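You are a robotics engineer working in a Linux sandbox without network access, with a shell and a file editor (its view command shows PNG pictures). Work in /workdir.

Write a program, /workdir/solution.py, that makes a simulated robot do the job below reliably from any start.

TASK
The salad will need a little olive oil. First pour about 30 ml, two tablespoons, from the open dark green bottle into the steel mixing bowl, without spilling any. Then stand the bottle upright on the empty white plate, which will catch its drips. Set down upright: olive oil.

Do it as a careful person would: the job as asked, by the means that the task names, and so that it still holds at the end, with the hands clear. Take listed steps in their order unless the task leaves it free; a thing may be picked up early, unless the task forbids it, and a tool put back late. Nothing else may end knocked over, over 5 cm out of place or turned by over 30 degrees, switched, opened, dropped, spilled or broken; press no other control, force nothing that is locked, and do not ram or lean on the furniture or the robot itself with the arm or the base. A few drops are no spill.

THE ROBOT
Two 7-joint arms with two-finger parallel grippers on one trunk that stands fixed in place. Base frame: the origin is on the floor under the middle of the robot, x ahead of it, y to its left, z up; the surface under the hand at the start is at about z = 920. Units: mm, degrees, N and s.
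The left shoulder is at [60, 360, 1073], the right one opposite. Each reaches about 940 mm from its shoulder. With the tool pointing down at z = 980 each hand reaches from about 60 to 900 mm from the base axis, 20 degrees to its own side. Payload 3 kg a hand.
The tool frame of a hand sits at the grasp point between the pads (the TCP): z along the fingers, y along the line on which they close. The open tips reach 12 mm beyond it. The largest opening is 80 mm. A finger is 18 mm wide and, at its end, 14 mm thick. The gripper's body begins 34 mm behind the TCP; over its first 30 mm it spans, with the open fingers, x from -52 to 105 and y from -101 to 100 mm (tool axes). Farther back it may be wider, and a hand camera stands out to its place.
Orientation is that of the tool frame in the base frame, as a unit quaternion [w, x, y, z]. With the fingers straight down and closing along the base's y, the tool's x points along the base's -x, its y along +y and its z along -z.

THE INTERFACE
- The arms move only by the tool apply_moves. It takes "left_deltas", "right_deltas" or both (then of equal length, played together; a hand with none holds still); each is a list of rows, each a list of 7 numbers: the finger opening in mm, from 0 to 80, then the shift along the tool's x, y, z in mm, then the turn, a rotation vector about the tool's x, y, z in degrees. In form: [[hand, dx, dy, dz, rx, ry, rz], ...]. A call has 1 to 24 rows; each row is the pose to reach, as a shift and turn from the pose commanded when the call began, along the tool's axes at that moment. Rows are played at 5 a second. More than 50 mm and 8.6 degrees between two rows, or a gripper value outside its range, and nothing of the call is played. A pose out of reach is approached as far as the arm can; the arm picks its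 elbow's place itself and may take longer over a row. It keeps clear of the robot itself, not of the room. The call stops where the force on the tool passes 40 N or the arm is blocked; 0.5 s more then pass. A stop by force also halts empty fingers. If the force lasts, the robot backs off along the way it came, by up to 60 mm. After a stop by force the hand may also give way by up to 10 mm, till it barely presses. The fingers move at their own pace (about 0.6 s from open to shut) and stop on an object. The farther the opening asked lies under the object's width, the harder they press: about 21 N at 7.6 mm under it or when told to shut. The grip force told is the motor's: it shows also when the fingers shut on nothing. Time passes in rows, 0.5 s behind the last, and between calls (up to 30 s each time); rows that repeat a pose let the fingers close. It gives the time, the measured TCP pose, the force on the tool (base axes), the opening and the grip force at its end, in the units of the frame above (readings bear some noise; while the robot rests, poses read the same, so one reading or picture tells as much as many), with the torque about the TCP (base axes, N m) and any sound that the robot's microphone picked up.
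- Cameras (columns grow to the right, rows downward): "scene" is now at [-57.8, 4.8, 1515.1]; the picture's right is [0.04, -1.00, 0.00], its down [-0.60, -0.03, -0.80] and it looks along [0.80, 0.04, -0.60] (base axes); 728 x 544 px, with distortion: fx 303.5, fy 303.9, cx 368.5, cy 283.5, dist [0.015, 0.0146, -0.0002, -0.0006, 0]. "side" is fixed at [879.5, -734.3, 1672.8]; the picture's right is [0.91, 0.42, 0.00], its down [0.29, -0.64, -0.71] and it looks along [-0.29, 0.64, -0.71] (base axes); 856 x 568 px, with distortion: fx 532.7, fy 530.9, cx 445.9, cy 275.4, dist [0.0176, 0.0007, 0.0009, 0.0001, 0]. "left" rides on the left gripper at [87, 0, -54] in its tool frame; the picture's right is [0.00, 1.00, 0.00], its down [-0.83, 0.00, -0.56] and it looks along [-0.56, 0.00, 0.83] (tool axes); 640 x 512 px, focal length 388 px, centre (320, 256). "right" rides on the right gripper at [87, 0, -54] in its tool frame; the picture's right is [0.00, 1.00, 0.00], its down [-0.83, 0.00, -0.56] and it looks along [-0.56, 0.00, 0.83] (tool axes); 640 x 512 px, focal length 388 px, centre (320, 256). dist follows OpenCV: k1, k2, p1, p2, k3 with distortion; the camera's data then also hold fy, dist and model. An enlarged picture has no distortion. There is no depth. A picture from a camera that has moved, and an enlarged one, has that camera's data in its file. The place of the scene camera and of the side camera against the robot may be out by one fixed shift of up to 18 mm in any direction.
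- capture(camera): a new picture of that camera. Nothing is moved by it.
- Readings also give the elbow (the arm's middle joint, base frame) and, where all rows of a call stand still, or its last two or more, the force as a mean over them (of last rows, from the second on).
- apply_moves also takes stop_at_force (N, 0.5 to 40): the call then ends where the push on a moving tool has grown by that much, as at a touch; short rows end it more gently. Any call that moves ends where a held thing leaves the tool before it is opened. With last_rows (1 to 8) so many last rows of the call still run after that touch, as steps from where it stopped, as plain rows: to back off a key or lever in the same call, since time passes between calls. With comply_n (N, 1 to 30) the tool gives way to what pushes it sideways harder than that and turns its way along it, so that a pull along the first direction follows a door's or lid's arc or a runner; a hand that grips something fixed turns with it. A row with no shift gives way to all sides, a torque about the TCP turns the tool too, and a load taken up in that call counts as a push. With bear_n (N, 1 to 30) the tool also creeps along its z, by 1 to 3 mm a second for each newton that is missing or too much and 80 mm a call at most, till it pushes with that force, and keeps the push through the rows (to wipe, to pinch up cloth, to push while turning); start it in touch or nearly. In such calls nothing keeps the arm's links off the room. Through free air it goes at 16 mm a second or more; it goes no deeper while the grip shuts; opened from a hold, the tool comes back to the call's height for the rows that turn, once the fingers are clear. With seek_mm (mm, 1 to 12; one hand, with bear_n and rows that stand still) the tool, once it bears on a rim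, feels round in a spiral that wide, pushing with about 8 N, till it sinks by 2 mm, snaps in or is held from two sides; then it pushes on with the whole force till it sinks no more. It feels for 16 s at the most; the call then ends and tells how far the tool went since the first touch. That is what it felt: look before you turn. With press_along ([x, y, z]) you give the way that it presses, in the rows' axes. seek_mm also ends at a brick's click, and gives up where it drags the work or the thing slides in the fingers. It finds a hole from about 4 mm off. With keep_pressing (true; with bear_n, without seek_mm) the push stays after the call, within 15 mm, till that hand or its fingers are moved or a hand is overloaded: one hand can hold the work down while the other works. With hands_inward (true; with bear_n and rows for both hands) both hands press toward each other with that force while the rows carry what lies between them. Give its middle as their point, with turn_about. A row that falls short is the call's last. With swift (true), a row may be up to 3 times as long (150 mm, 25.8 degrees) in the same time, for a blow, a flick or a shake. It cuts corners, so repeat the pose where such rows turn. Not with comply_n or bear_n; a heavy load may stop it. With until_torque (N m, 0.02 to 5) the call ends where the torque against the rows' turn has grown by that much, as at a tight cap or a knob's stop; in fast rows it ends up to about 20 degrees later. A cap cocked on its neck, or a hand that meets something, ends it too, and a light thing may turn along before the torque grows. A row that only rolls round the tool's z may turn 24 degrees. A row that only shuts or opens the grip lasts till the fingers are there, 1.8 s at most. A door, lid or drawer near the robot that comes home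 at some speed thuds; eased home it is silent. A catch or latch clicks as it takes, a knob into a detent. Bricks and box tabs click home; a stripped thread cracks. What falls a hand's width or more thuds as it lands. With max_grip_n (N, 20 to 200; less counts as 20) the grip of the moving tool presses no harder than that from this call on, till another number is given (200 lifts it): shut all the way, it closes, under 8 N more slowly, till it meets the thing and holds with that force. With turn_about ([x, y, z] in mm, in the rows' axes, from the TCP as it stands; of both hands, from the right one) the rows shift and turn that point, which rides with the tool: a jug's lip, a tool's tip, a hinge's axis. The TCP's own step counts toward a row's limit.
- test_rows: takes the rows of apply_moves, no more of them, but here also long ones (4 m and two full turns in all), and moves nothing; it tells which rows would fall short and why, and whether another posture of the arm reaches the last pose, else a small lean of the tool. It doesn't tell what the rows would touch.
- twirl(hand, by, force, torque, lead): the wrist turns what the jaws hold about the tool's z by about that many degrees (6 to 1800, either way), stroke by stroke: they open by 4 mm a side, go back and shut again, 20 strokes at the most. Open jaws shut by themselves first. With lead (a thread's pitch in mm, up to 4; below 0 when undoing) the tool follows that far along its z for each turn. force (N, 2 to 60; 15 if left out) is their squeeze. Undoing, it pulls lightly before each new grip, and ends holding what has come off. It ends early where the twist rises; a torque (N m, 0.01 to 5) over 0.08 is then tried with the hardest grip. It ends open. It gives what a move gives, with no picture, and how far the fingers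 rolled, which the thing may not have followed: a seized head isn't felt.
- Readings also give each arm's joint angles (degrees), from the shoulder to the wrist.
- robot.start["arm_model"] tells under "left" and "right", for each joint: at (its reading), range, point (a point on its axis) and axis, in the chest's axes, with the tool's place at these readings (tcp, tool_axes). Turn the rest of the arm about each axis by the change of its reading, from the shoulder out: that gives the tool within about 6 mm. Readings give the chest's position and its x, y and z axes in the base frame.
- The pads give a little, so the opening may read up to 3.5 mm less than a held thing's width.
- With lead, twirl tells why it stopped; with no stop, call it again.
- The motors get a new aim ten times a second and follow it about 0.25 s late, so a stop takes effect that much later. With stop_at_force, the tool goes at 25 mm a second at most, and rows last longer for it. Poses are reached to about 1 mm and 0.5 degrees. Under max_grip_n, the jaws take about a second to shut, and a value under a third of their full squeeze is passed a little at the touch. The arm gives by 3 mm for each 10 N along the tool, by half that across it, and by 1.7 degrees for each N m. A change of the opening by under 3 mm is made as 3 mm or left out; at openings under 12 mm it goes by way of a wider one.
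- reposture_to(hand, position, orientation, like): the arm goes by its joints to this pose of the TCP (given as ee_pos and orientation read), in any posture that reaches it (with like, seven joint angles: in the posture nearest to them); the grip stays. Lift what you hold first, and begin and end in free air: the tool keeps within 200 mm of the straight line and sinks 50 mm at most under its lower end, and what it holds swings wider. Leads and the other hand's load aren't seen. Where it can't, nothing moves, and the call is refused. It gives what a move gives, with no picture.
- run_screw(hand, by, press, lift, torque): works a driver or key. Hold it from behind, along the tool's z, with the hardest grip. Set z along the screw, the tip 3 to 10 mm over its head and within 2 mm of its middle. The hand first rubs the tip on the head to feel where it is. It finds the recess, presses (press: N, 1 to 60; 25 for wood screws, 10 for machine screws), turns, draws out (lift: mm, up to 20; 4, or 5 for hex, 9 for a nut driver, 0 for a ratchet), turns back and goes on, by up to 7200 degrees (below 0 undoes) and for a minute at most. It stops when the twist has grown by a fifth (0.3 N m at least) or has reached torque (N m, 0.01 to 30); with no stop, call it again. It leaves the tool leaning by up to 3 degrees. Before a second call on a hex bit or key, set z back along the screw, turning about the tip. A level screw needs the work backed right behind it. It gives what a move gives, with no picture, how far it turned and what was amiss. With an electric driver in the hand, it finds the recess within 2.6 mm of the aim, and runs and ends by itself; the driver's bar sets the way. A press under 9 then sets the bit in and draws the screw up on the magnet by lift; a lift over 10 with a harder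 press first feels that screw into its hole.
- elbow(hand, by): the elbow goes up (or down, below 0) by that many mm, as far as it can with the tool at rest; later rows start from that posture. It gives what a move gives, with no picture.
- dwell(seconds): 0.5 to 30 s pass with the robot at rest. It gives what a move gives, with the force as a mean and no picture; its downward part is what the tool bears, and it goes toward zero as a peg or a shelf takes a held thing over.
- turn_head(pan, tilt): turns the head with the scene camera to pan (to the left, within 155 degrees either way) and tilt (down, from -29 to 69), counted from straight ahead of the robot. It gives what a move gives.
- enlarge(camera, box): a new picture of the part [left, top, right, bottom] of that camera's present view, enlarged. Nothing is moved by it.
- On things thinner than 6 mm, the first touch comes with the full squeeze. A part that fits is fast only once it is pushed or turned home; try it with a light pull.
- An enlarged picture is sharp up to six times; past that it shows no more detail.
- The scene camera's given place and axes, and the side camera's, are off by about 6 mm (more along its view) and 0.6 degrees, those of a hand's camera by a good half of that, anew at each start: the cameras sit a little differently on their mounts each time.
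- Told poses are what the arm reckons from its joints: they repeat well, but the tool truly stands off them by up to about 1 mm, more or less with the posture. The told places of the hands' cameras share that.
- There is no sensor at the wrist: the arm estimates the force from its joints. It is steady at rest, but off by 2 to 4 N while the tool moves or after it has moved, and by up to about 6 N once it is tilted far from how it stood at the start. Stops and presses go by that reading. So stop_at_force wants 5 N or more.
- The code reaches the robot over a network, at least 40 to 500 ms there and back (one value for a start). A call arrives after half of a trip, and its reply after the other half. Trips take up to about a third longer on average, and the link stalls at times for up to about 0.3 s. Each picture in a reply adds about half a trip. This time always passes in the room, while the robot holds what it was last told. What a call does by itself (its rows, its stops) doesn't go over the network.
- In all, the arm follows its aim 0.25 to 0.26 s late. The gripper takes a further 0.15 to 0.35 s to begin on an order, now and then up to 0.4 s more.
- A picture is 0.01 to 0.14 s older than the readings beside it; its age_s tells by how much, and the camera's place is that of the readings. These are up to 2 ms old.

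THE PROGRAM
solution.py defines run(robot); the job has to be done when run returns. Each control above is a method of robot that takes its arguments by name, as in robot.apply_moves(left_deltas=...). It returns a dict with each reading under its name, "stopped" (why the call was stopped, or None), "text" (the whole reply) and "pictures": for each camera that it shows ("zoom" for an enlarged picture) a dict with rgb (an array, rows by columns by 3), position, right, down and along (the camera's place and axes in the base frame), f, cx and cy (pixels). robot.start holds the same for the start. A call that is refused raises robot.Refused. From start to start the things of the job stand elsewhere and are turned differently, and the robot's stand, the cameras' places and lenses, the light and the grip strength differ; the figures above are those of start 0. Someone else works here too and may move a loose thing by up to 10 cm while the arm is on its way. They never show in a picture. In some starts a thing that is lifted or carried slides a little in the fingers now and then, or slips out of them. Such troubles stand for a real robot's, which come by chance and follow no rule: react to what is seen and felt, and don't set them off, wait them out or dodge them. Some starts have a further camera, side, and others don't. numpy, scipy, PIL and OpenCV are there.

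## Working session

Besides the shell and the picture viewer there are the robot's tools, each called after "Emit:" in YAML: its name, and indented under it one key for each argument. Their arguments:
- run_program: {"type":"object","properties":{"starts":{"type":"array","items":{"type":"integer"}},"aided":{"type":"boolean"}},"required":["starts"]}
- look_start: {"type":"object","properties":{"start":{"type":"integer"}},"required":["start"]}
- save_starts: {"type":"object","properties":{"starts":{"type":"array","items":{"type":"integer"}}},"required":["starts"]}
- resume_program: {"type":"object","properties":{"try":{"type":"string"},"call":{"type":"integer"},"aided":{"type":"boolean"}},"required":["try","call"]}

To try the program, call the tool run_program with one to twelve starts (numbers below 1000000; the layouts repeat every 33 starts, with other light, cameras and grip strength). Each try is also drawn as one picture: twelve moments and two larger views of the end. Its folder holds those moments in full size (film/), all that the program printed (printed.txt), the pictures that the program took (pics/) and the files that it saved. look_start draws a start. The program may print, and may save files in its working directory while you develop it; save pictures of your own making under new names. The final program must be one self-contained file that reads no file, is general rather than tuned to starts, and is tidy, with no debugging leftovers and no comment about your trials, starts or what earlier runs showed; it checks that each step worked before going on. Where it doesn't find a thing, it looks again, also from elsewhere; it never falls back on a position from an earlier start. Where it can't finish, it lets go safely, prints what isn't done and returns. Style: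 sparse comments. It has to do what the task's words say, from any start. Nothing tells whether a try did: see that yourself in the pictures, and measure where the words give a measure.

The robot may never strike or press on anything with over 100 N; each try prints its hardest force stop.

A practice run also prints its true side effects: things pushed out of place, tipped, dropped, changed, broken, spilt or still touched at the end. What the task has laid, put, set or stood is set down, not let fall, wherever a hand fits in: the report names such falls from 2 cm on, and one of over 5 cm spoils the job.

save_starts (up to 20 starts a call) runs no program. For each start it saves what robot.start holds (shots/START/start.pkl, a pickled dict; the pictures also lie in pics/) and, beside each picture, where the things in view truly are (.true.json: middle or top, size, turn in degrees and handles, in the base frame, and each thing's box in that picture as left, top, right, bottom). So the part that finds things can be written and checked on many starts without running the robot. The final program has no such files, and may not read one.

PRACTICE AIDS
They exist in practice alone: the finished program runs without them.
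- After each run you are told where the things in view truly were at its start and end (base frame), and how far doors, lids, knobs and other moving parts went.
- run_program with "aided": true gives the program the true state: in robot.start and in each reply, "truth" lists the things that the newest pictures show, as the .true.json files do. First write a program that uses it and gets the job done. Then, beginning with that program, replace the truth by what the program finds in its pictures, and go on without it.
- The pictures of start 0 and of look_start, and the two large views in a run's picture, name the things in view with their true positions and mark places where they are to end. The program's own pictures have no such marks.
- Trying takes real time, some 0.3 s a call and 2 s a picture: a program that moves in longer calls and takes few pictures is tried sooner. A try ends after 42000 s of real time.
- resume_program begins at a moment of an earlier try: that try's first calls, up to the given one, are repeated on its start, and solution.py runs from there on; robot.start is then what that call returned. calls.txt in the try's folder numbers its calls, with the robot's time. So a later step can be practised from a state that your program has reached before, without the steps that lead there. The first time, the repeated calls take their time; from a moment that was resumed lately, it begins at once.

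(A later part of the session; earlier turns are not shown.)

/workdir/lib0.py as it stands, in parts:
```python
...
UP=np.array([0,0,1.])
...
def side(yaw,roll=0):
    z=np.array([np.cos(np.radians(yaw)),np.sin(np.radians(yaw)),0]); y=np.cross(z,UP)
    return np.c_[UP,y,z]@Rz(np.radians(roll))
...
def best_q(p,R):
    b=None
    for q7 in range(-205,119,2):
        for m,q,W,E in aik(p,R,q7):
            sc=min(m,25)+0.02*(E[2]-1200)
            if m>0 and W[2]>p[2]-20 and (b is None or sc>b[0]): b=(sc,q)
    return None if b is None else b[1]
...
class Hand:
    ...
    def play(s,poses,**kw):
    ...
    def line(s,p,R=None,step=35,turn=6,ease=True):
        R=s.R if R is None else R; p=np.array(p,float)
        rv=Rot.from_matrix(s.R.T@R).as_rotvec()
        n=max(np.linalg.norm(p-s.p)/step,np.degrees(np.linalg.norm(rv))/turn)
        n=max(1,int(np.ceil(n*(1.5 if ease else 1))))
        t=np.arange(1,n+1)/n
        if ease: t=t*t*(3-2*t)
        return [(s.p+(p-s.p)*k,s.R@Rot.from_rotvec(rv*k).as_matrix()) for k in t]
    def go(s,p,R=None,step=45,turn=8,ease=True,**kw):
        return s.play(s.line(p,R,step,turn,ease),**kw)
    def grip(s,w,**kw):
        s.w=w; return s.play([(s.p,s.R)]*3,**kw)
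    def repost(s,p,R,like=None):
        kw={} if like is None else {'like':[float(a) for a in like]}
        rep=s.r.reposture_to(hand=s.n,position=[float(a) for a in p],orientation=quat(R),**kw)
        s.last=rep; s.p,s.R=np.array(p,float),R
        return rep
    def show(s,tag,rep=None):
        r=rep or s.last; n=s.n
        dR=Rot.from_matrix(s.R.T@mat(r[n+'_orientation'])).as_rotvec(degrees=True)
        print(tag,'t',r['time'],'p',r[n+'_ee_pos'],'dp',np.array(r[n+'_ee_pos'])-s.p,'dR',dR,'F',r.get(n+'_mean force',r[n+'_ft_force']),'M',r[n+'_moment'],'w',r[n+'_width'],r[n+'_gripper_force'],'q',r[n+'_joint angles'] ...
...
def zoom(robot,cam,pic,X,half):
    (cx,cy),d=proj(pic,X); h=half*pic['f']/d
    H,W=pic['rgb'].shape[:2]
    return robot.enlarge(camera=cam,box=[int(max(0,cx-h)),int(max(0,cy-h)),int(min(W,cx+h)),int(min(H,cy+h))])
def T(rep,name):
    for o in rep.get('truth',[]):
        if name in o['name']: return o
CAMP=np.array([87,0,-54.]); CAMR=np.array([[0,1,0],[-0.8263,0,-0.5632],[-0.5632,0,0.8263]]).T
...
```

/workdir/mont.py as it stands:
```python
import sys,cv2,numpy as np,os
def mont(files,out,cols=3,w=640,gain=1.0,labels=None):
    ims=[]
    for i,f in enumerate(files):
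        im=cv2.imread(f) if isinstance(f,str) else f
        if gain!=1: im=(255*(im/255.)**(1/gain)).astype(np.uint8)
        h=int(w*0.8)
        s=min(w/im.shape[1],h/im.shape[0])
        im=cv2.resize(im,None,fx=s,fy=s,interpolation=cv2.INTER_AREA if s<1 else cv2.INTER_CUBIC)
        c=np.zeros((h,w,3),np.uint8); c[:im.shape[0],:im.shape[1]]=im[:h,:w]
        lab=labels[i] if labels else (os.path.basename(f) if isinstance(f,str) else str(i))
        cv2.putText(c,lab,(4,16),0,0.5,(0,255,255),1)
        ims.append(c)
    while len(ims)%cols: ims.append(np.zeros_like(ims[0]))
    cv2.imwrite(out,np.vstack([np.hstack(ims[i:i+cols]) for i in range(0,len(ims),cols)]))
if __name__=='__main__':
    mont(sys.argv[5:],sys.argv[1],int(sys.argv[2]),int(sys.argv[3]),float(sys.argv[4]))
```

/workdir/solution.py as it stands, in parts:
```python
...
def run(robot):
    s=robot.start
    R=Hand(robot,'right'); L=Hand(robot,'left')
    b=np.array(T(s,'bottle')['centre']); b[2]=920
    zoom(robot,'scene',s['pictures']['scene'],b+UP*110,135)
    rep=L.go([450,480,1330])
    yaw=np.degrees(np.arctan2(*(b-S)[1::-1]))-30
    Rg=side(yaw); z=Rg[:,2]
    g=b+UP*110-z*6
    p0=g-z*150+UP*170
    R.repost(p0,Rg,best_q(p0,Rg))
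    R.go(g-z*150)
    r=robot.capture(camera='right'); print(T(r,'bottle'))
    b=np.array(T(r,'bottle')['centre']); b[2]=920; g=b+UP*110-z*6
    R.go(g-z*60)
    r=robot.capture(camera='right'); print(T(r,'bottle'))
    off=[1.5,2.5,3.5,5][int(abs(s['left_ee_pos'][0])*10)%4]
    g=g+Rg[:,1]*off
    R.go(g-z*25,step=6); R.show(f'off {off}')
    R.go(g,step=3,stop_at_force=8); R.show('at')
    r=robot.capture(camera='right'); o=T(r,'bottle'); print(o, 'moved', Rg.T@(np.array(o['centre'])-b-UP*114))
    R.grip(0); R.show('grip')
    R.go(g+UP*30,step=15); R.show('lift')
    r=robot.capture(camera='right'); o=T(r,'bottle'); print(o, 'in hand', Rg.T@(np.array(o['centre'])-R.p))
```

View /workdir/view/m.png

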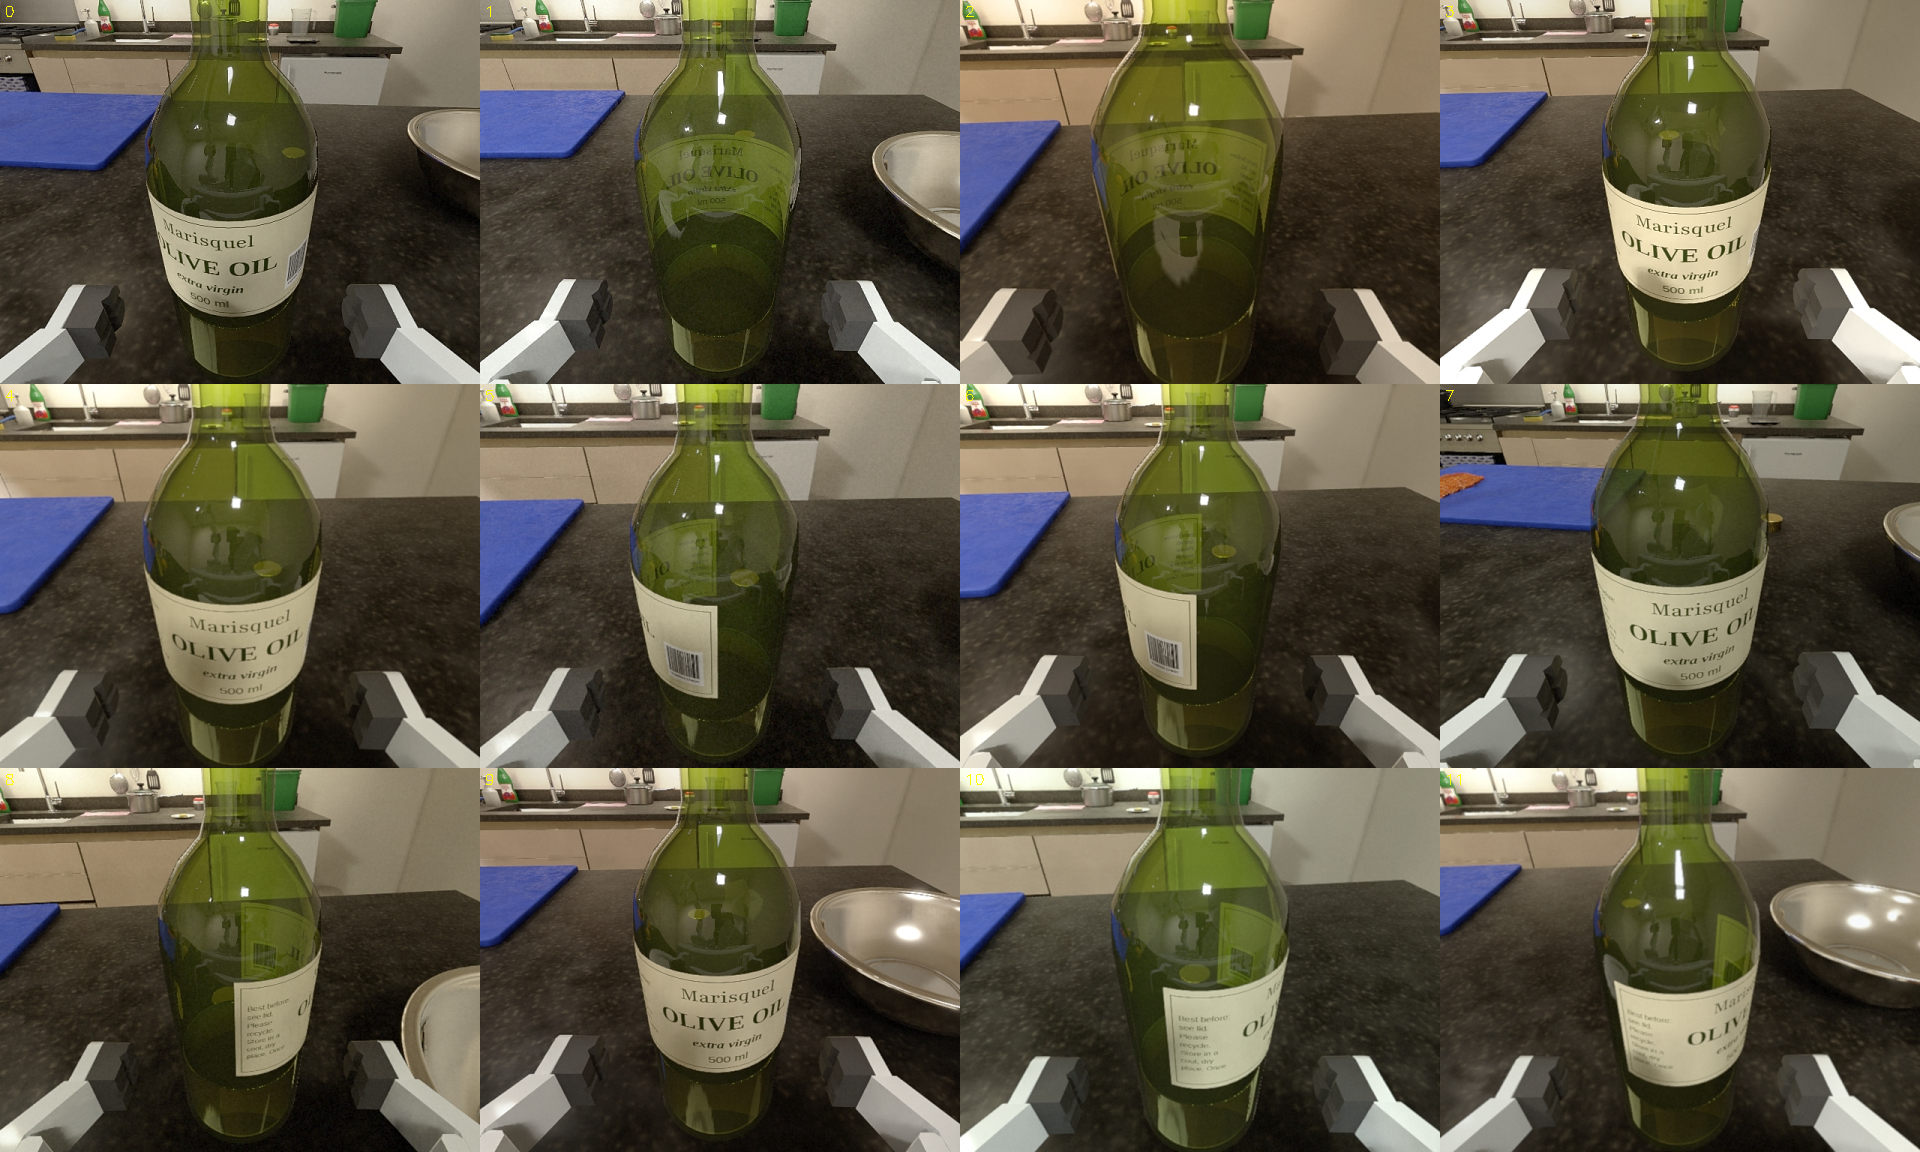

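View /workdir/view/r.png

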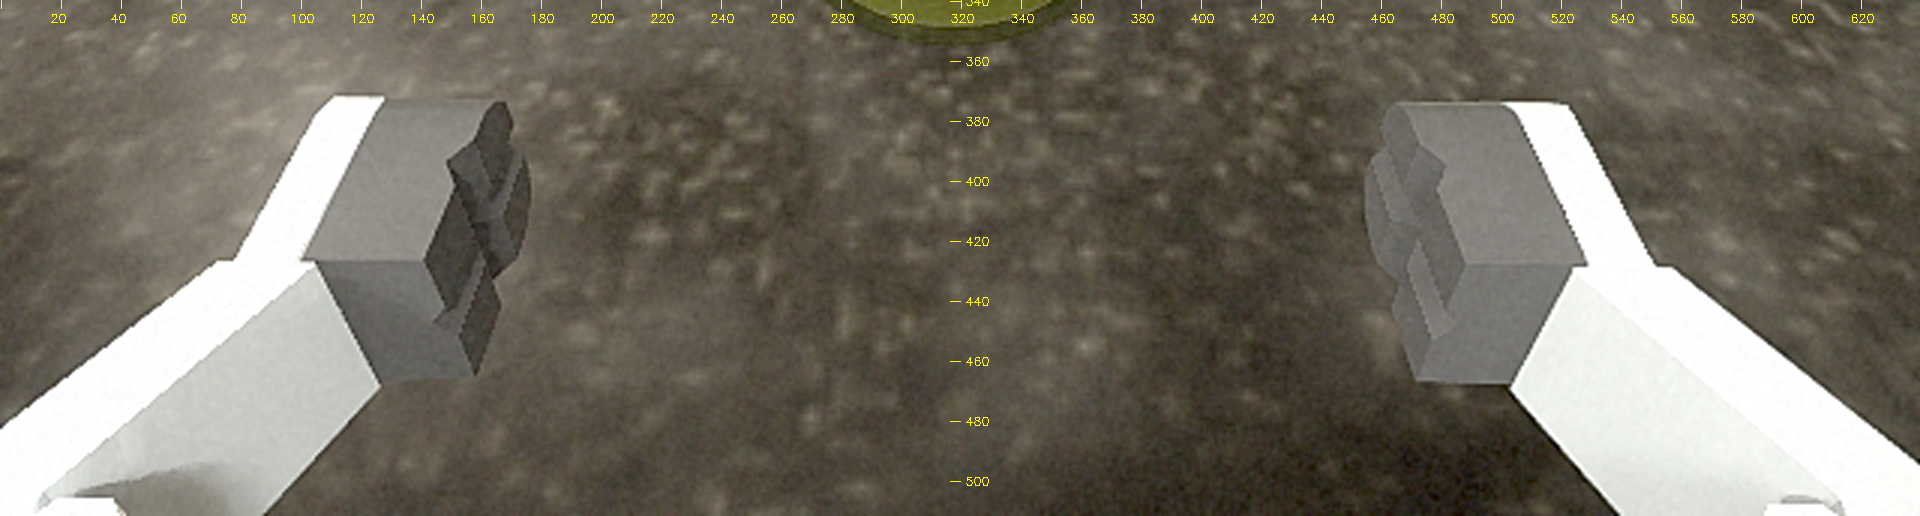

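```bash
cd /workdir; cat >> lib0.py <<'EOF'
def down_pose(eye,az,pitch):
    f=np.array([np.cos(np.radians(az)),np.sin(np.radians(az)),0]); c,s=np.cos(np.radians(pitch)),np.sin(np.radians(pitch))
    z=c*f-s*UP; x=-s*f-c*UP; R=np.c_[x,np.cross(z,x),z]
    return np.array(eye,float)-R@CAMP,R
def az(v): return np.degrees(np.arctan2(v[1],v[0]))
EOF
cat > e4.py <<'EOF'
def run(robot):
    s=robot.start; log=[]
    R=Hand(robot,'right'); L=Hand(robot,'left')
    b=np.array(T(s,'bottle')['centre']); b[2]=920
    w=np.array(T(s,'bowl')['centre']); w[2]=920
    pl=np.array(T(s,'plate')['centre']); pl[2]=920
    def cap(cam,tag):
        r=robot.capture(camera=cam); log.append((tag,r['pictures'][cam],r['truth'],R.last if cam=='right' else L.last)); return r
    def zm(pic,X,h,tag):
        r=zoom(robot,'left',pic,X,h); log.append((tag,r['pictures']['zoom'],r['truth'],R.last)); return r
    L.go(*down_pose([480,380,1360],-50,80)); cap('left','survey')
    yaw=az(b-S)-30
    Rg=side(yaw); z=Rg[:,2]
    g=b+UP*105-z*6
    p0=g-z*150+UP*170
    R.repost(p0,Rg,best_q(p0,Rg))
    R.go(g-z*150)
    for attempt in range(4):
        b=np.array(T(cap('right','far'),'bottle')['centre']); b[2]=920; g=b+UP*105-z*6
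        R.go(g-z*45); cap('right','near')
        R.go(g,step=5,stop_at_force=8); cap('right','at')
        R.grip(0); cap('right','grip')
        R.go(g+UP*20,step=15); o=T(cap('right','lift'),'bottle'); print('lift',o['foot_top_z'],o['tilt'],R.last['right_ft_force'],R.last['right_gripper_force'])
        if o['foot_top_z'][0]>930: break
        R.go(g,step=10,stop_at_force=10); R.grip(80); R.go(g-z*150)
    R.go(g+UP*120,step=30); o=T(cap('right','lift2'),'bottle'); print('lift2',o['foot_top_z'],o['tilt'])
    st=np.array([680,-120,1160.]); Rs=side(az(st-S)-32)
    def level(tag):
        L.go(*down_pose([640,230,1105],-83,40)); R.go(st,Rs,step=35)
        robot.dwell(seconds=1)
        r=cap('left',tag+'wide'); o=T(r,'bottle'); print(tag,Rs.T@(o['centre']-st),o['tilt'])
        zm(r['pictures']['left'],st+Rs[:,2]*6-UP*65,60,tag); cap('right',tag+'hand')
    level('level0')
    yaw=az(w-S)-35; R0=side(yaw)
    base=w+R0[:,1]*(123+22)-R0[:,2]*12
    def pose(th): return base+UP*(185+55*(1-min(1,th/80))),side(yaw,-th)
    R.go(*pose(0),step=35)
    eye=np.array([650,70,1290.]); L.go(*down_pose(eye,az(w-eye),60))
    r=cap('left','bowlwide'); pic=r['pictures']['left']; print('bowl',T(r,'bowl')['centre'])
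    R.play([pose(t) for t in np.arange(6,85,6)]); R.show('84')
    def snap(tag):
        im=zm(pic,w+UP*40,135,tag)['pictures']['zoom']['rgb'].astype(float)+5
        return im
    ref=snap('ref')
    def yel(im):
        d=np.log(im[...,0]/im[...,2])-np.log(ref[...,0]/ref[...,2]); d=cv2.blur(d,(5,5))[230:,150:500]
        return (d*(d>0.15)).sum()/1000
    def wt(th,n):
        out=[]
        for k in range(n):
            r=robot.dwell(seconds=0.5); out.append(r['right_mean force'][2]); log.append(('w',th,r['time'],out[-1]))
        return out
    th=84
    while th<100:
        th+=1; R.play([pose(th)]); f=wt(th,3); y=yel(snap(f'p{th}')); print(th,R.last['time'],f,round(y,1))
        if y>0.3: break
    th+=1.5; R.play([pose(th)]); f0=None
    for k in range(14):
        f=wt(th,1)[0]; f0=f if f0 is None else f0
        y=yel(snap(f'h{th}')); print(th,log[-2][2],round(f-f0,2),round(y,1))
        if f-f0>0.22: break
    R.play([pose(t) for t in (th-6,th-12,84)]); robot.dwell(seconds=2); print('end',yel(snap('end')))
    R.play([pose(t) for t in np.arange(78,-1,-6)]); print('end',yel(snap('end2')))
    level('level1')
    L.go(*down_pose([560,500,1370],az(pl-[560,500,0]),85))
    Rp=side(az(pl-S)-30); p=pl+UP*(9+105)-Rp[:,2]*6
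    R.go(p+UP*60,Rp,step=35); r=cap('left','plate'); print('plate',T(r,'plate')['centre'],pl)
    R.go(p+UP*15,step=15); R.go(p-UP*8,step=3,stop_at_force=7); R.show('down')
    R.grip(80); R.go(R.p-Rp[:,2]*30,step=8); R.go(R.p-Rp[:,2]*80+UP*20); cap('right','done')
    pickle.dump(log,open('log.pkl','wb'))
EOF
cat lib0.py e4.py > solution.py
```

```text
(no output)
```

Emit:
run_program:
  starts: [3,12,1]
  aided: true

```text
start 3: the program ran to its end; ended at 151 s after 117 calls; force stops 0; side effects: none; picture: runs/007_start3/film.png
truly, at the start (base frame, mm): olive oil bottle middle [872.0, 10.0, 1034.0], turned 108.0 degrees; steel mixing bowl middle [753.0, -356.0, 955.0], turned -80.0 degrees; salad plate middle [617.0, 74.0, 932.0], turned 69.0 degrees; lemon middle [800.0, 420.0, 948.0], turned -50.0 degrees; tall glass middle [730.0, 485.0, 995.0], turned -90.0 degrees
truly, at the end (base frame, mm): olive oil bottle middle [616.0, 74.0, 1040.0], turned 111.0 degrees; steel mixing bowl middle [753.0, -356.0, 955.0], turned -80.0 degrees; salad plate middle [617.0, 74.0, 932.0], turned 69.0 degrees; tall glass middle [730.0, 485.0, 995.0], turned -90.0 degrees; top end island unit drawer middle [657.0, -210.0, 788.0], slid to 0.0 (shut 0.0, open 475.0); bottle cap middle [894.0, 603.0, 1121.0], turned -65.0 degrees; lemon middle [800.0, 420.0, 948.0], turned -50.0 degrees
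truly, parts that move: top end island unit drawer slides from 0 (shut) to 475 (open) mm: 0 at the start, 0 to 0 on the way, 0 at the end
lift [920.0, 1148.0] 0 [3.2, -1.9, -1.1] 25.0
STOP stopped in row 2 (right hand): the force on the tool changed by as much as was asked; the commanded pose now lies on the row's line, as far along as the tool got
lift [940.0, 1169.0] 0 [1.4, -3.3, -8.6] 25.2
lift2 [1040.0, 1269.0] 0
level0 [10.   -0.33  7.06] 0
bowl [753.0, -356.0, 955.0]
84 t 56.8 p [662.1, -468.9, 1105.3] dp [ 1.45 -0.47  0.3 ] dR [0.25 0.18 0.17] F [0.3, -0.5, -9.1] M [0.17, -0.39, 0.15] w 77.1 24.0 q [11.4, -1.4, -15.0, 135.3, -139.2, 51.9, -112.2]
85 58.3 [-8.89, -8.87, -8.87] 0.0
86 63.7 [-8.77, -8.75, -8.77] 0.1
87 69.0 [-9.81, -9.8, -9.79] 0.1
88 74.3 [-8.93, -8.93, -8.94] 0.1
89 79.7 [-8.31, -8.3, -8.3] 0.2
90 85.1 [-7.68, -7.67, -7.68] 0.3
91.5 91.9 0.0 0.6
91.5 93.7 0.01 0.5
91.5 95.4 0.01 0.5
91.5 97.2 0.02 0.5
91.5 99.0 0.01 0.5
91.5 100.7 0.03 0.5
91.5 102.4 0.03 0.5
91.5 104.1 0.07 0.5
91.5 106.0 0.05 0.5
91.5 107.8 0.05 0.5
91.5 109.5 0.07 0.5
91.5 111.3 0.05 0.6
91.5 113.0 0.07 0.5
91.5 114.8 0.05 0.6
end 0.012464387175436353
end 2.0646194433383656
level1 [ 3.   -0.33  7.06] 1
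plate [617.0, 74.0, 932.0] [617.  74. 920.]
STOP stopped in row 6 (right hand): the force on the tool changed by as much as was asked; the commanded pose now lies on the row's line, as far along as the tool got
down t 144.1 p [611.1, 73.3, 1047.3] dp [0. 0. 0.] dR [0. 0. 0.] F [2.5, -2.7, -7.3] M [0.08, -0.42, 0.27] w 76.0 20.4 q [41.3, 18.8, 4.7, 117.9, -133.7, 57.8, -30.8]

start 12: the program ran to its end; ended at 119 s after 105 calls; force stops 0; side effects: none; picture: runs/007_start12/film.png
truly, at the start (base frame, mm): olive oil bottle middle [673.0, -91.0, 1034.0], turned -44.0 degrees; steel mixing bowl middle [805.0, -322.0, 955.0], turned 31.0 degrees; salad plate middle [650.0, 198.0, 932.0], turned -95.0 degrees
truly, at the end (base frame, mm): olive oil bottle middle [655.0, 201.0, 1040.0], turned -15.0 degrees; steel mixing bowl middle [805.0, -322.0, 955.0], turned 31.0 degrees; salad plate middle [650.0, 198.0, 932.0], turned -95.0 degrees; tall glass middle [730.0, 485.0, 995.0], turned -90.0 degrees; lemon middle [800.0, 420.0, 948.0], turned -50.0 degrees; bottle cap middle [894.0, 603.0, 1121.0], turned -65.0 degrees
truly, parts that move: top end island unit drawer slides from 0 (shut) to 475 (open) mm: 0 at the start, 0 to 0 on the way, 0 at the end; second end island unit drawer slides from 0 (shut) to 475 (open) mm: 0 at the start, 0 to 0 on the way, 0 at the end
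lift [939.0, 1168.0] 0 [1.1, 0.2, -8.5] 31.1
lift2 [1040.0, 1268.0] 0
level0 [ 9.   -1.32  6.88] 0
bowl [805.0, -322.0, 955.0]
84 t 36.6 p [717.8, -439.0, 1104.8] dp [-0.02 -0.51 -0.2 ] dR [0.08 0.11 0.06] F [0.9, 1.2, -7.9] M [-0.41, 0.04, -0.07] w 77.7 30.8 q [-106.1, -42.1, 95.4, 119.2, -135.5, 24.5, -81.4]
85 37.8 [-8.07, -8.05, -8.05] 0.0
86 42.5 [-8.51, -8.5, -8.5] 0.0
87 47.2 [-8.74, -8.74, -8.74] 0.1
88 51.9 [-7.27, -7.26, -7.25] 0.2
89 56.6 [-7.13, -7.13, -7.13] 0.3
90 61.2 [-8.04, -8.05, -8.06] 0.4
91.5 67.1 0.0 0.8
91.5 68.6 0.0 0.8
91.5 70.0 -0.01 0.8
91.5 71.5 -0.01 0.8
91.5 72.9 -0.02 0.8
91.5 74.4 -0.03 0.8
91.5 75.8 -0.02 0.8
91.5 77.3 -0.03 0.8
91.5 78.7 -0.03 0.8
91.5 80.2 -0.02 0.8
91.5 81.6 -0.03 0.8
91.5 83.1 -0.02 0.8
91.5 84.5 -0.02 0.8
91.5 86.0 -0.03 0.8
end 0.0
end 1.214067547983582
level1 [ 4.   -0.9  10.01] 0
plate [650.0, 198.0, 932.0] [650. 198. 920.]
STOP stopped in row 9 (right hand): the force on the tool changed by as much as was asked; the commanded pose now lies on the row's line, as far along as the tool got
down t 113.7 p [643.9, 196.6, 1036.5] dp [0. 0. 0.] dR [0. 0. 0.] F [2.7, 1.9, -7.9] M [-0.25, -0.15, 0.17] w 76.0 26.8 q [-96.4, -46.5, 133.8, 89.2, -115.8, 32.4, -23.5]

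start 1: the program ran to its end; ended at 134 s after 115 calls; force stops 2, the hardest at 52 N; side effects: none; picture: runs/007_start1/film.png
truly, at the start (base frame, mm): olive oil bottle middle [698.0, 102.0, 1034.0], turned -101.0 degrees; steel mixing bowl middle [884.0, -183.0, 955.0], turned -145.0 degrees; salad plate middle [449.0, 255.0, 932.0], turned 179.0 degrees; top end island unit drawer middle [607.0, -110.0, 788.0], slid to 0.0 (shut 0.0, open 475.0)
truly, at the end (base frame, mm): olive oil bottle middle [445.0, 239.0, 1040.0], turned -95.0 degrees; steel mixing bowl middle [884.0, -183.0, 955.0], turned -145.0 degrees; salad plate middle [449.0, 255.0, 932.0], turned 179.0 degrees; tall glass middle [680.0, 585.0, 995.0], turned -90.0 degrees
truly, parts that move: top end island unit drawer slides from 0 (shut) to 475 (open) mm: 0 at the start, 0 to 0 on the way, 0 at the end; second end island unit drawer slides from 0 (shut) to 475 (open) mm: 0 at the start, 0 to 0 on the way, 0 at the end
lift [920.0, 1148.0] 0 [3.1, -0.3, 0.9] 27.4
STOP stopped in row 2 (right hand): the force on the tool changed by as much as was asked; the commanded pose now lies on the row's line, as far along as the tool got
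lift [940.0, 1169.0] 0 [3.8, 0.2, -5.5] 27.7
lift2 [1040.0, 1269.0] 0
STOP stopped in row 10 (right hand): the force on the tool passed its limit at 52 N (the readings are from after the stop) (hand on the other arm); the commanded pose is now the measured one
level0 [ 0.    7.65 23.86] 3
bowl [884.0, -183.0, 955.0]
84 t 50.5 p [839.6, -322.7, 1118.2] dp [ 23.02 -10.77  13.2 ] dR [-3.99  1.73 -0.73] F [4.5, 1.5, -3.6] M [0.35, -0.27, 0.08] w 75.9 27.0 q [19.5, 25.3, -14.4, 99.2, -137.1, 44.0, -113.8]
85 51.8 [-4.96, -4.96, -4.94] 0.0
86 56.4 [-5.45, -5.46, -5.47] 0.0
87 61.0 [-5.19, -5.19, -5.2] 0.0
88 65.8 [-4.28, -4.28, -4.28] 0.0
89 70.4 [-4.62, -4.64, -4.65] 0.0
90 75.0 [-4.91, -4.9, -4.9] 0.0
91 79.6 [-5.38, -5.37, -5.36] 0.0
92 84.5 [-4.89, -4.87, -4.86] 0.9
93.5 90.2 0.0 3.1
93.5 91.7 0.05 3.7
93.5 93.1 0.1 4.0
93.5 94.5 0.14 4.3
93.5 96.0 0.17 4.6
93.5 97.4 0.19 4.8
93.5 98.8 0.21 5.3
93.5 100.2 0.24 5.5
end 1.6590451997148719
end 2.2120786899111136
level1 [-7.    8.63 24.05] 2
plate [449.0, 255.0, 932.0] [449. 255. 920.]
STOP stopped in row 5 (right hand): the force on the tool passed its limit at 48 N (the readings are from after the stop); the commanded pose is now the measured one
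STOP stopped in row 10 (right hand): the force on the tool changed by as much as was asked; the commanded pose now lies on the row's line, as far along as the tool got
down t 128.7 p [449.6, 244.3, 1041.6] dp [0. 0. 0.] dR [0. 0. 0.] F [2.3, 0.0, -2.5] M [-0.36, -0.25, 0.76] w 76.4 27.9 q [43.6, 23.6, 22.2, 115.5, -140.7, 62.7, -35.7]
```

```bash
cd /workdir; ls runs runs/007_start1; cat > ld.py <<'EOF'
import pickle,glob,numpy as np,cv2
from mont import mont
def load(d):
    f=glob.glob(d+'/**/log.pkl',recursive=True)[0]
    return pickle.load(open(f,'rb'))
def pics(log): return [e for e in log if e[0]!='w']
EOF
python3 -c "
from ld import *
ims=[];labs=[]
for s in (3,12,1):
    P=pics(load(f'runs/007_start{s}'))
    for t in ('level0','level1','end','plate'):
        e=[e for e in P if e[0]==t][0]; ims.append(e[1]['rgb'][:,:,::-1].copy()); labs.append(f'{s} {t}')
mont(ims,'view/m.png',4,480,1.1,labs)
"
```

```text
runs:
002_start0
003_start0
004_start0
005_start0
006_start1
006_start10
006_start11
006_start12
006_start2
006_start3
006_start4
006_start5
006_start6
006_start7
006_start8
006_start9
007_start1
007_start12
007_start3

runs/007_start1:
calls.txt
film
film.png
log.pkl
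pics
printed.txt
solution.py
```

View /workdir/view/m.png

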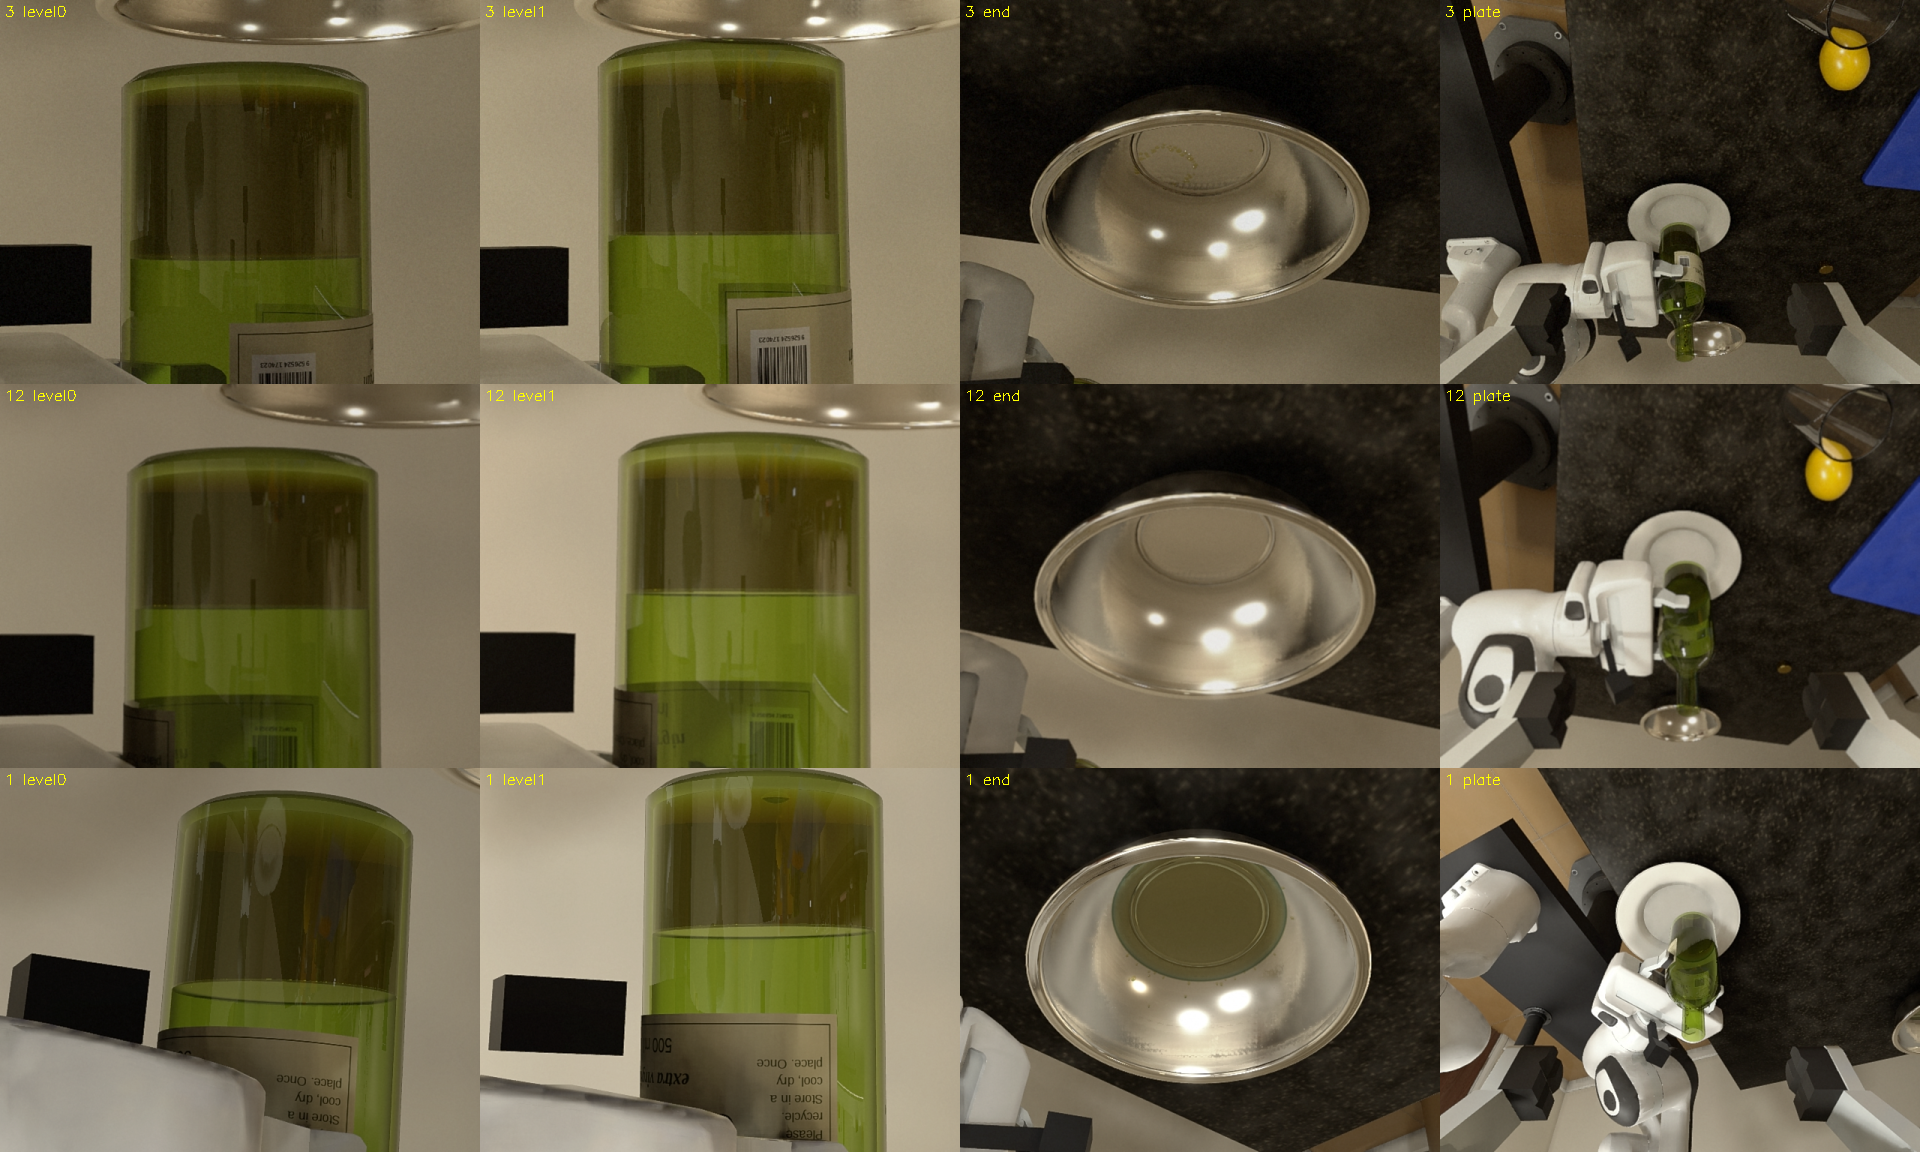

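View /workdir/runs/007_start1/film.png

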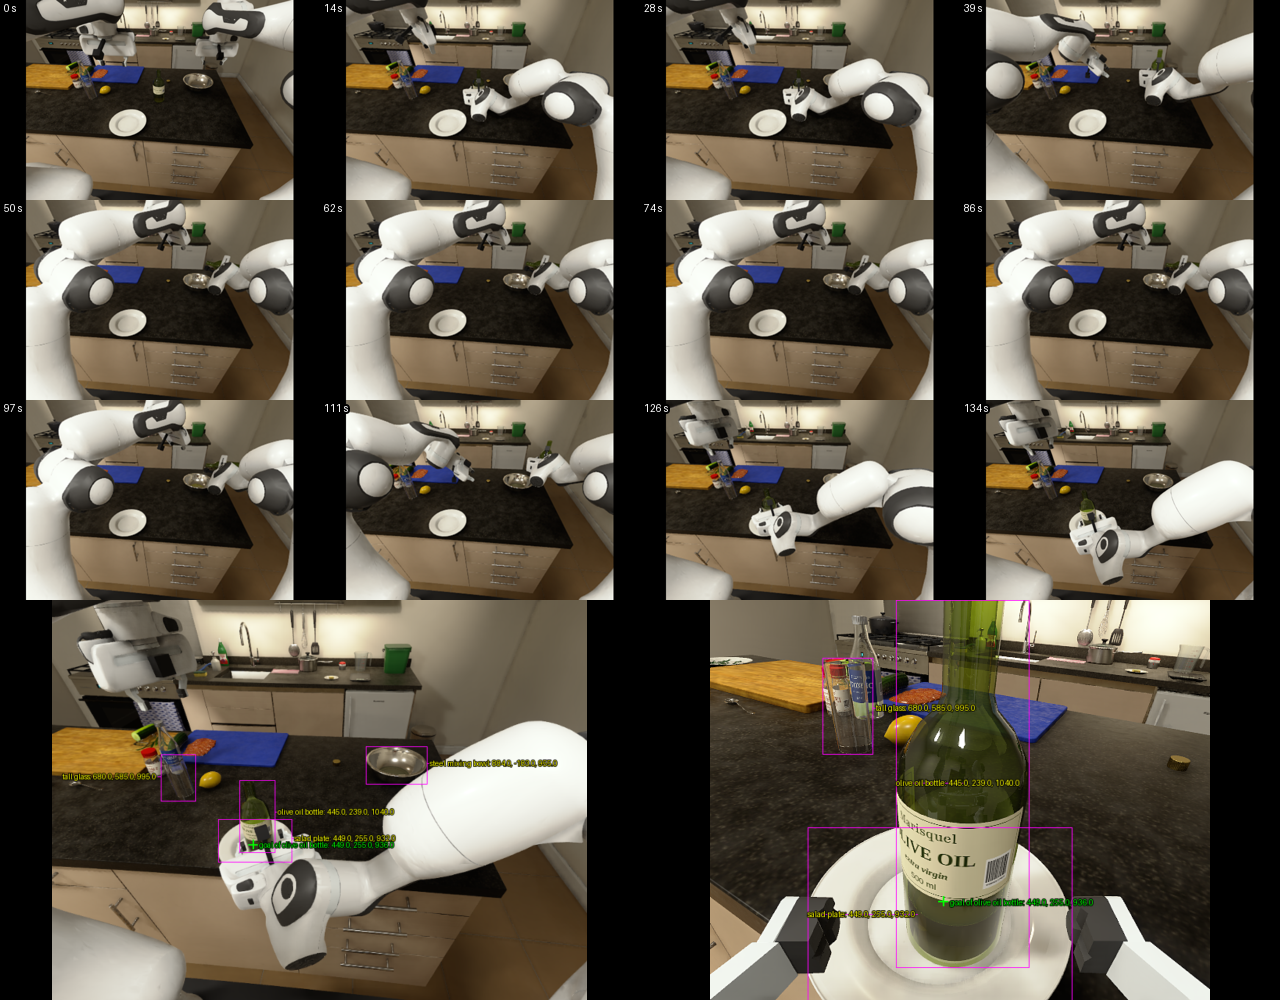

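```bash
cd /workdir; python3 -c "
from ld import *
ims=[];labs=[]
P=pics(load(f'runs/007_start1'))
for e in P:
    if e[0][0] in 'he' or e[0] in('p91','p92'):
        ims.append(e[1]['rgb'][130:430,130:510,::-1].copy()); labs.append(e[0])
P=pics(load(f'runs/007_start3'))
for e in [e for e in P if e[0][0]=='h'][::4]:
        ims.append(e[1]['rgb'][130:430,130:510,::-1].copy()); labs.append('s3 '+e[0])
mont(ims,'view/m.png',4,400,1.1,labs)
"
```

```text
(no output)
```

View /workdir/view/m.png

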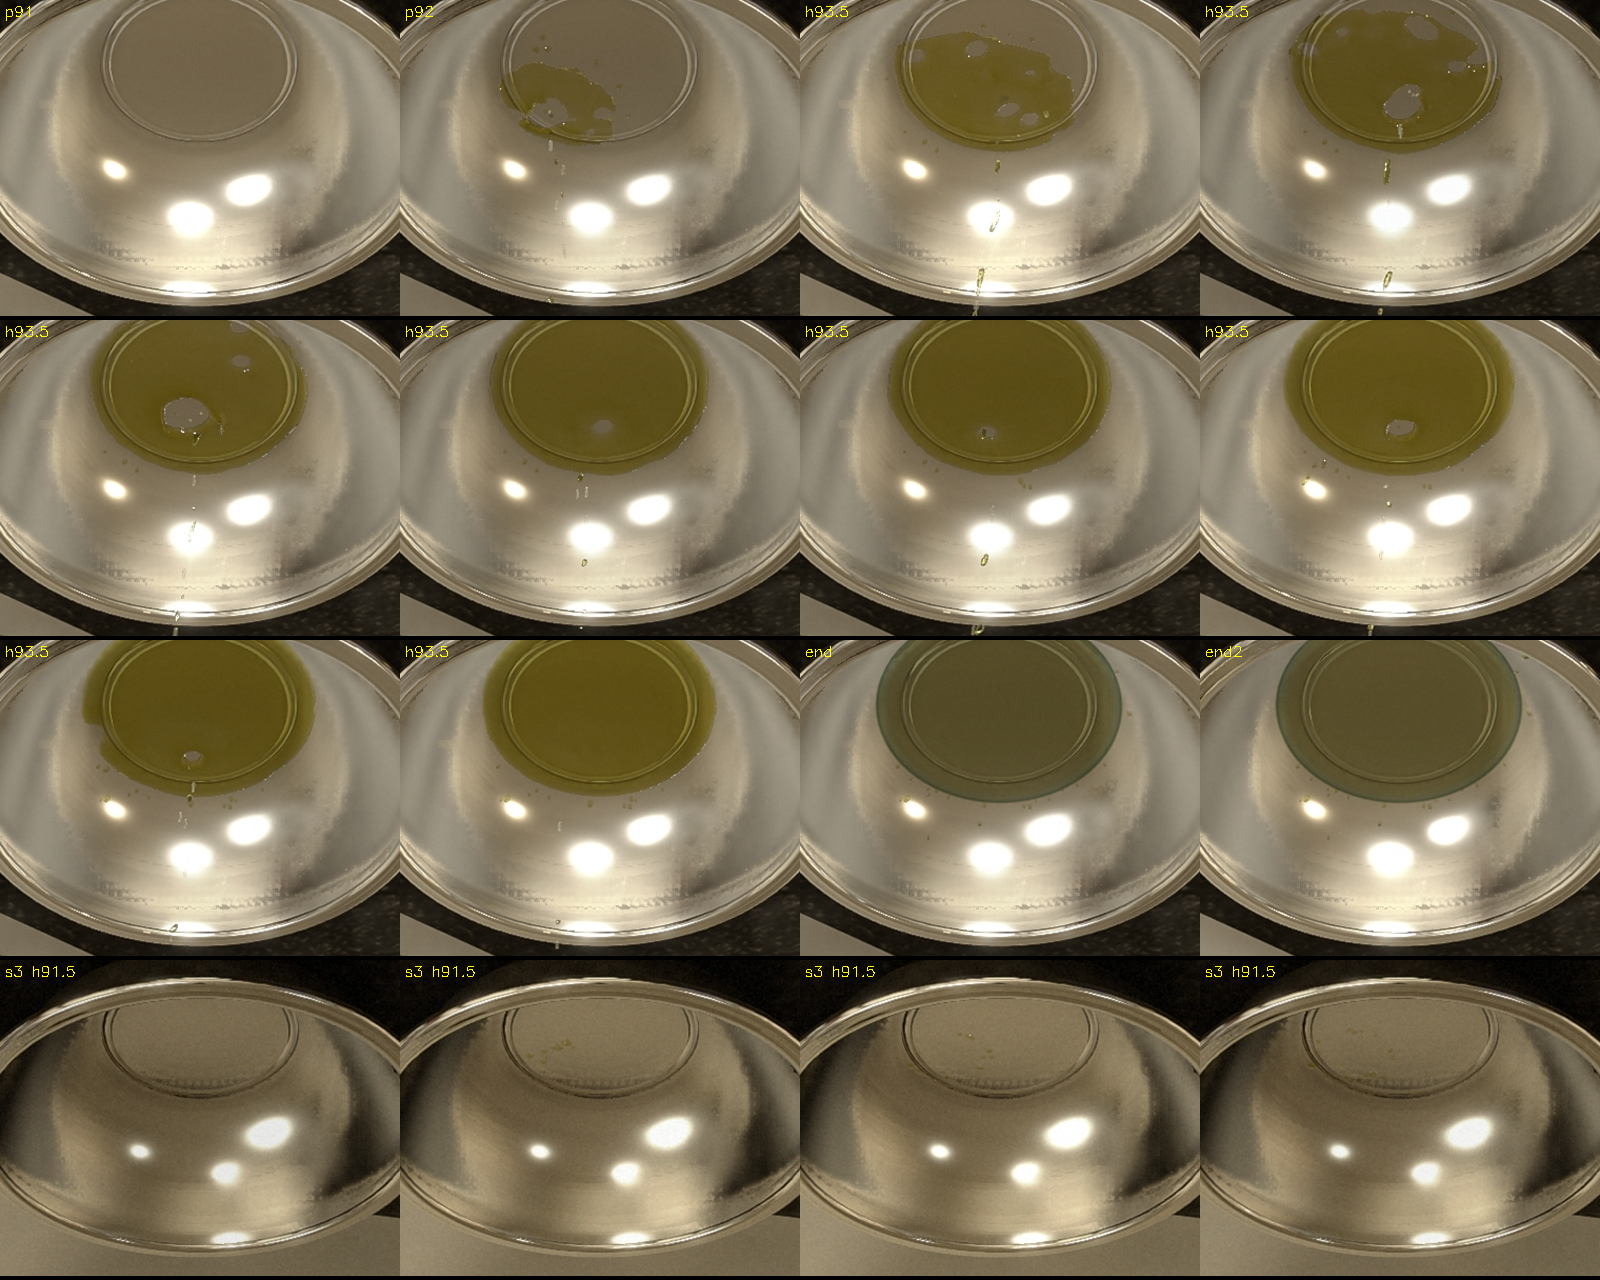

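```bash
cd /workdir; cat > e5.py <<'EOF'
def run(robot):
    s=robot.start; log=[]
    R=Hand(robot,'right'); L=Hand(robot,'left')
    b=np.array(T(s,'bottle')['centre']); b[2]=920
    def cap(cam,tag):
        r=robot.capture(camera=cam); log.append((tag,r['pictures'][cam],r['truth'],R.last)); return r
    def zm(pic,X,h,tag):
        r=zoom(robot,'left',pic,X,h); log.append((tag,r['pictures']['zoom'],r['truth'],R.last)); return r
    L.go(*down_pose([480,380,1360],-50,80))
    yaw=az(b-S)-30
    Rg=side(yaw); z=Rg[:,2]
    g=b+UP*105-z*6
    p0=g-z*150+UP*170
    R.repost(p0,Rg,best_q(p0,Rg))
    R.go(g-z*150); R.go(g-z*45); R.go(g,step=5,stop_at_force=8)
    R.grip(0); R.go(g+UP*120,step=30)
    st=np.array([680,-120,1160.]); Rs=side(-10)
    R.go(st,Rs,step=35)
    L.go(*down_pose([700,270,1160],-100,40))
    pic=cap('left','wide')['pictures']['left']
    zm(pic,st-Rs[:,2]*130,220,'hand')
    L.go(*down_pose([700,270,1215],-100,40))
    pic=cap('left','wide2')['pictures']['left']
    zm(pic,st+Rs[:,2]*6+UP*65,65,'top')
    L.go(*down_pose([700,270,1075],-100,40))
    pic=cap('left','wide3')['pictures']['left']
    zm(pic,st+Rs[:,2]*6-UP*60,65,'bottom')
    pickle.dump(log,open('log.pkl','wb'))
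EOF
cat lib0.py e5.py > solution.py
```

```text
(no output)
```

Emit:
run_program:
  starts: [2]
  aided: true

```text
start 2: the program ran to its end; ended at 25 s after 17 calls; force stops 0; side effects: oil bottle is still touched; picture: runs/008_start2/film.png
truly, at the start (base frame, mm): olive oil bottle middle [692.0, -5.0, 1034.0], turned 97.0 degrees; steel mixing bowl middle [773.0, -260.0, 955.0], turned -130.0 degrees; salad plate middle [517.0, 245.0, 932.0], turned -82.0 degrees; tall glass middle [730.0, 485.0, 995.0], turned -90.0 degrees; lemon middle [800.0, 420.0, 948.0], turned -50.0 degrees
truly, at the end (base frame, mm): olive oil bottle middle [686.0, -121.0, 1163.0], turned 93.0 degrees; steel mixing bowl middle [773.0, -260.0, 955.0], turned -130.0 degrees; salad plate middle [517.0, 245.0, 932.0], turned -82.0 degrees; lemon middle [800.0, 420.0, 948.0], turned -50.0 degrees; tall glass middle [730.0, 485.0, 995.0], turned -90.0 degrees; top end island unit drawer middle [657.0, -210.0, 788.0], slid to 0.0 (shut 0.0, open 475.0); oil bottle cap middle [1000.0, -50.0, 929.0], turned -90.0 degrees
truly, parts that move: top end island unit drawer slides from 0 (shut) to 475 (open) mm: 0 at the start, 0 to 0 on the way, 0 at the end; second end island unit drawer slides from 0 (shut) to 475 (open) mm: 0 at the start, 0 to 0 on the way, 0 at the end
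```

```bash
cd /workdir; python3 -c "
from ld import *
P={e[0]:e for e in pics(load('runs/008_start2'))}
z=np.array([np.cos(np.radians(-10)),np.sin(np.radians(-10)),0]); st=np.array([680,-120,1160.]); UP=np.array([0,0,1.])
def rect(p,c,a0,a1,h0,h1,S,step):
    a,h=np.meshgrid(np.arange(a0*S,a1*S)/S,np.arange(h1*S,h0*S,-1)/S)
    X=c+a[...,None]*z+h[...,None]*UP-p['position']
    d=X@p['along']; px=p['cx']-.5+p['f']*(X@p['right'])/d; py=p['cy']-.5+p['f']*(X@p['down'])/d
    o=cv2.remap(p['rgb'][:,:,::-1],px.astype('f'),py.astype('f'),cv2.INTER_CUBIC).copy()
    for k in range(h0,h1,step):
        y=int((h1-k)*S); cv2.line(o,(0,y),(12,y),(0,255,255)); cv2.putText(o,str(k),(14,y+4),0,.4,(0,255,255))
    for k in range(a0,a1,step):
        x=int((k-a0)*S); cv2.line(o,(x,0),(x,12),(0,255,255)); cv2.putText(o,str(k),(x-10,24),0,.35,(0,255,255))
    return o
a=rect(P['hand'][1],st,-340,80,-140,180,2,20)
b=rect(P['top'][1],st+z*6-UP*111,-50,50,120,240,5.333,10)
c=rect(P['bottom'][1],st+z*6-UP*111,-50,50,-10,110,5.333,10)
H=640
cv2.imwrite('view/m.png',np.hstack([a[:H],b[:H],c[:H]]))
"
```

```text
(no output)
```

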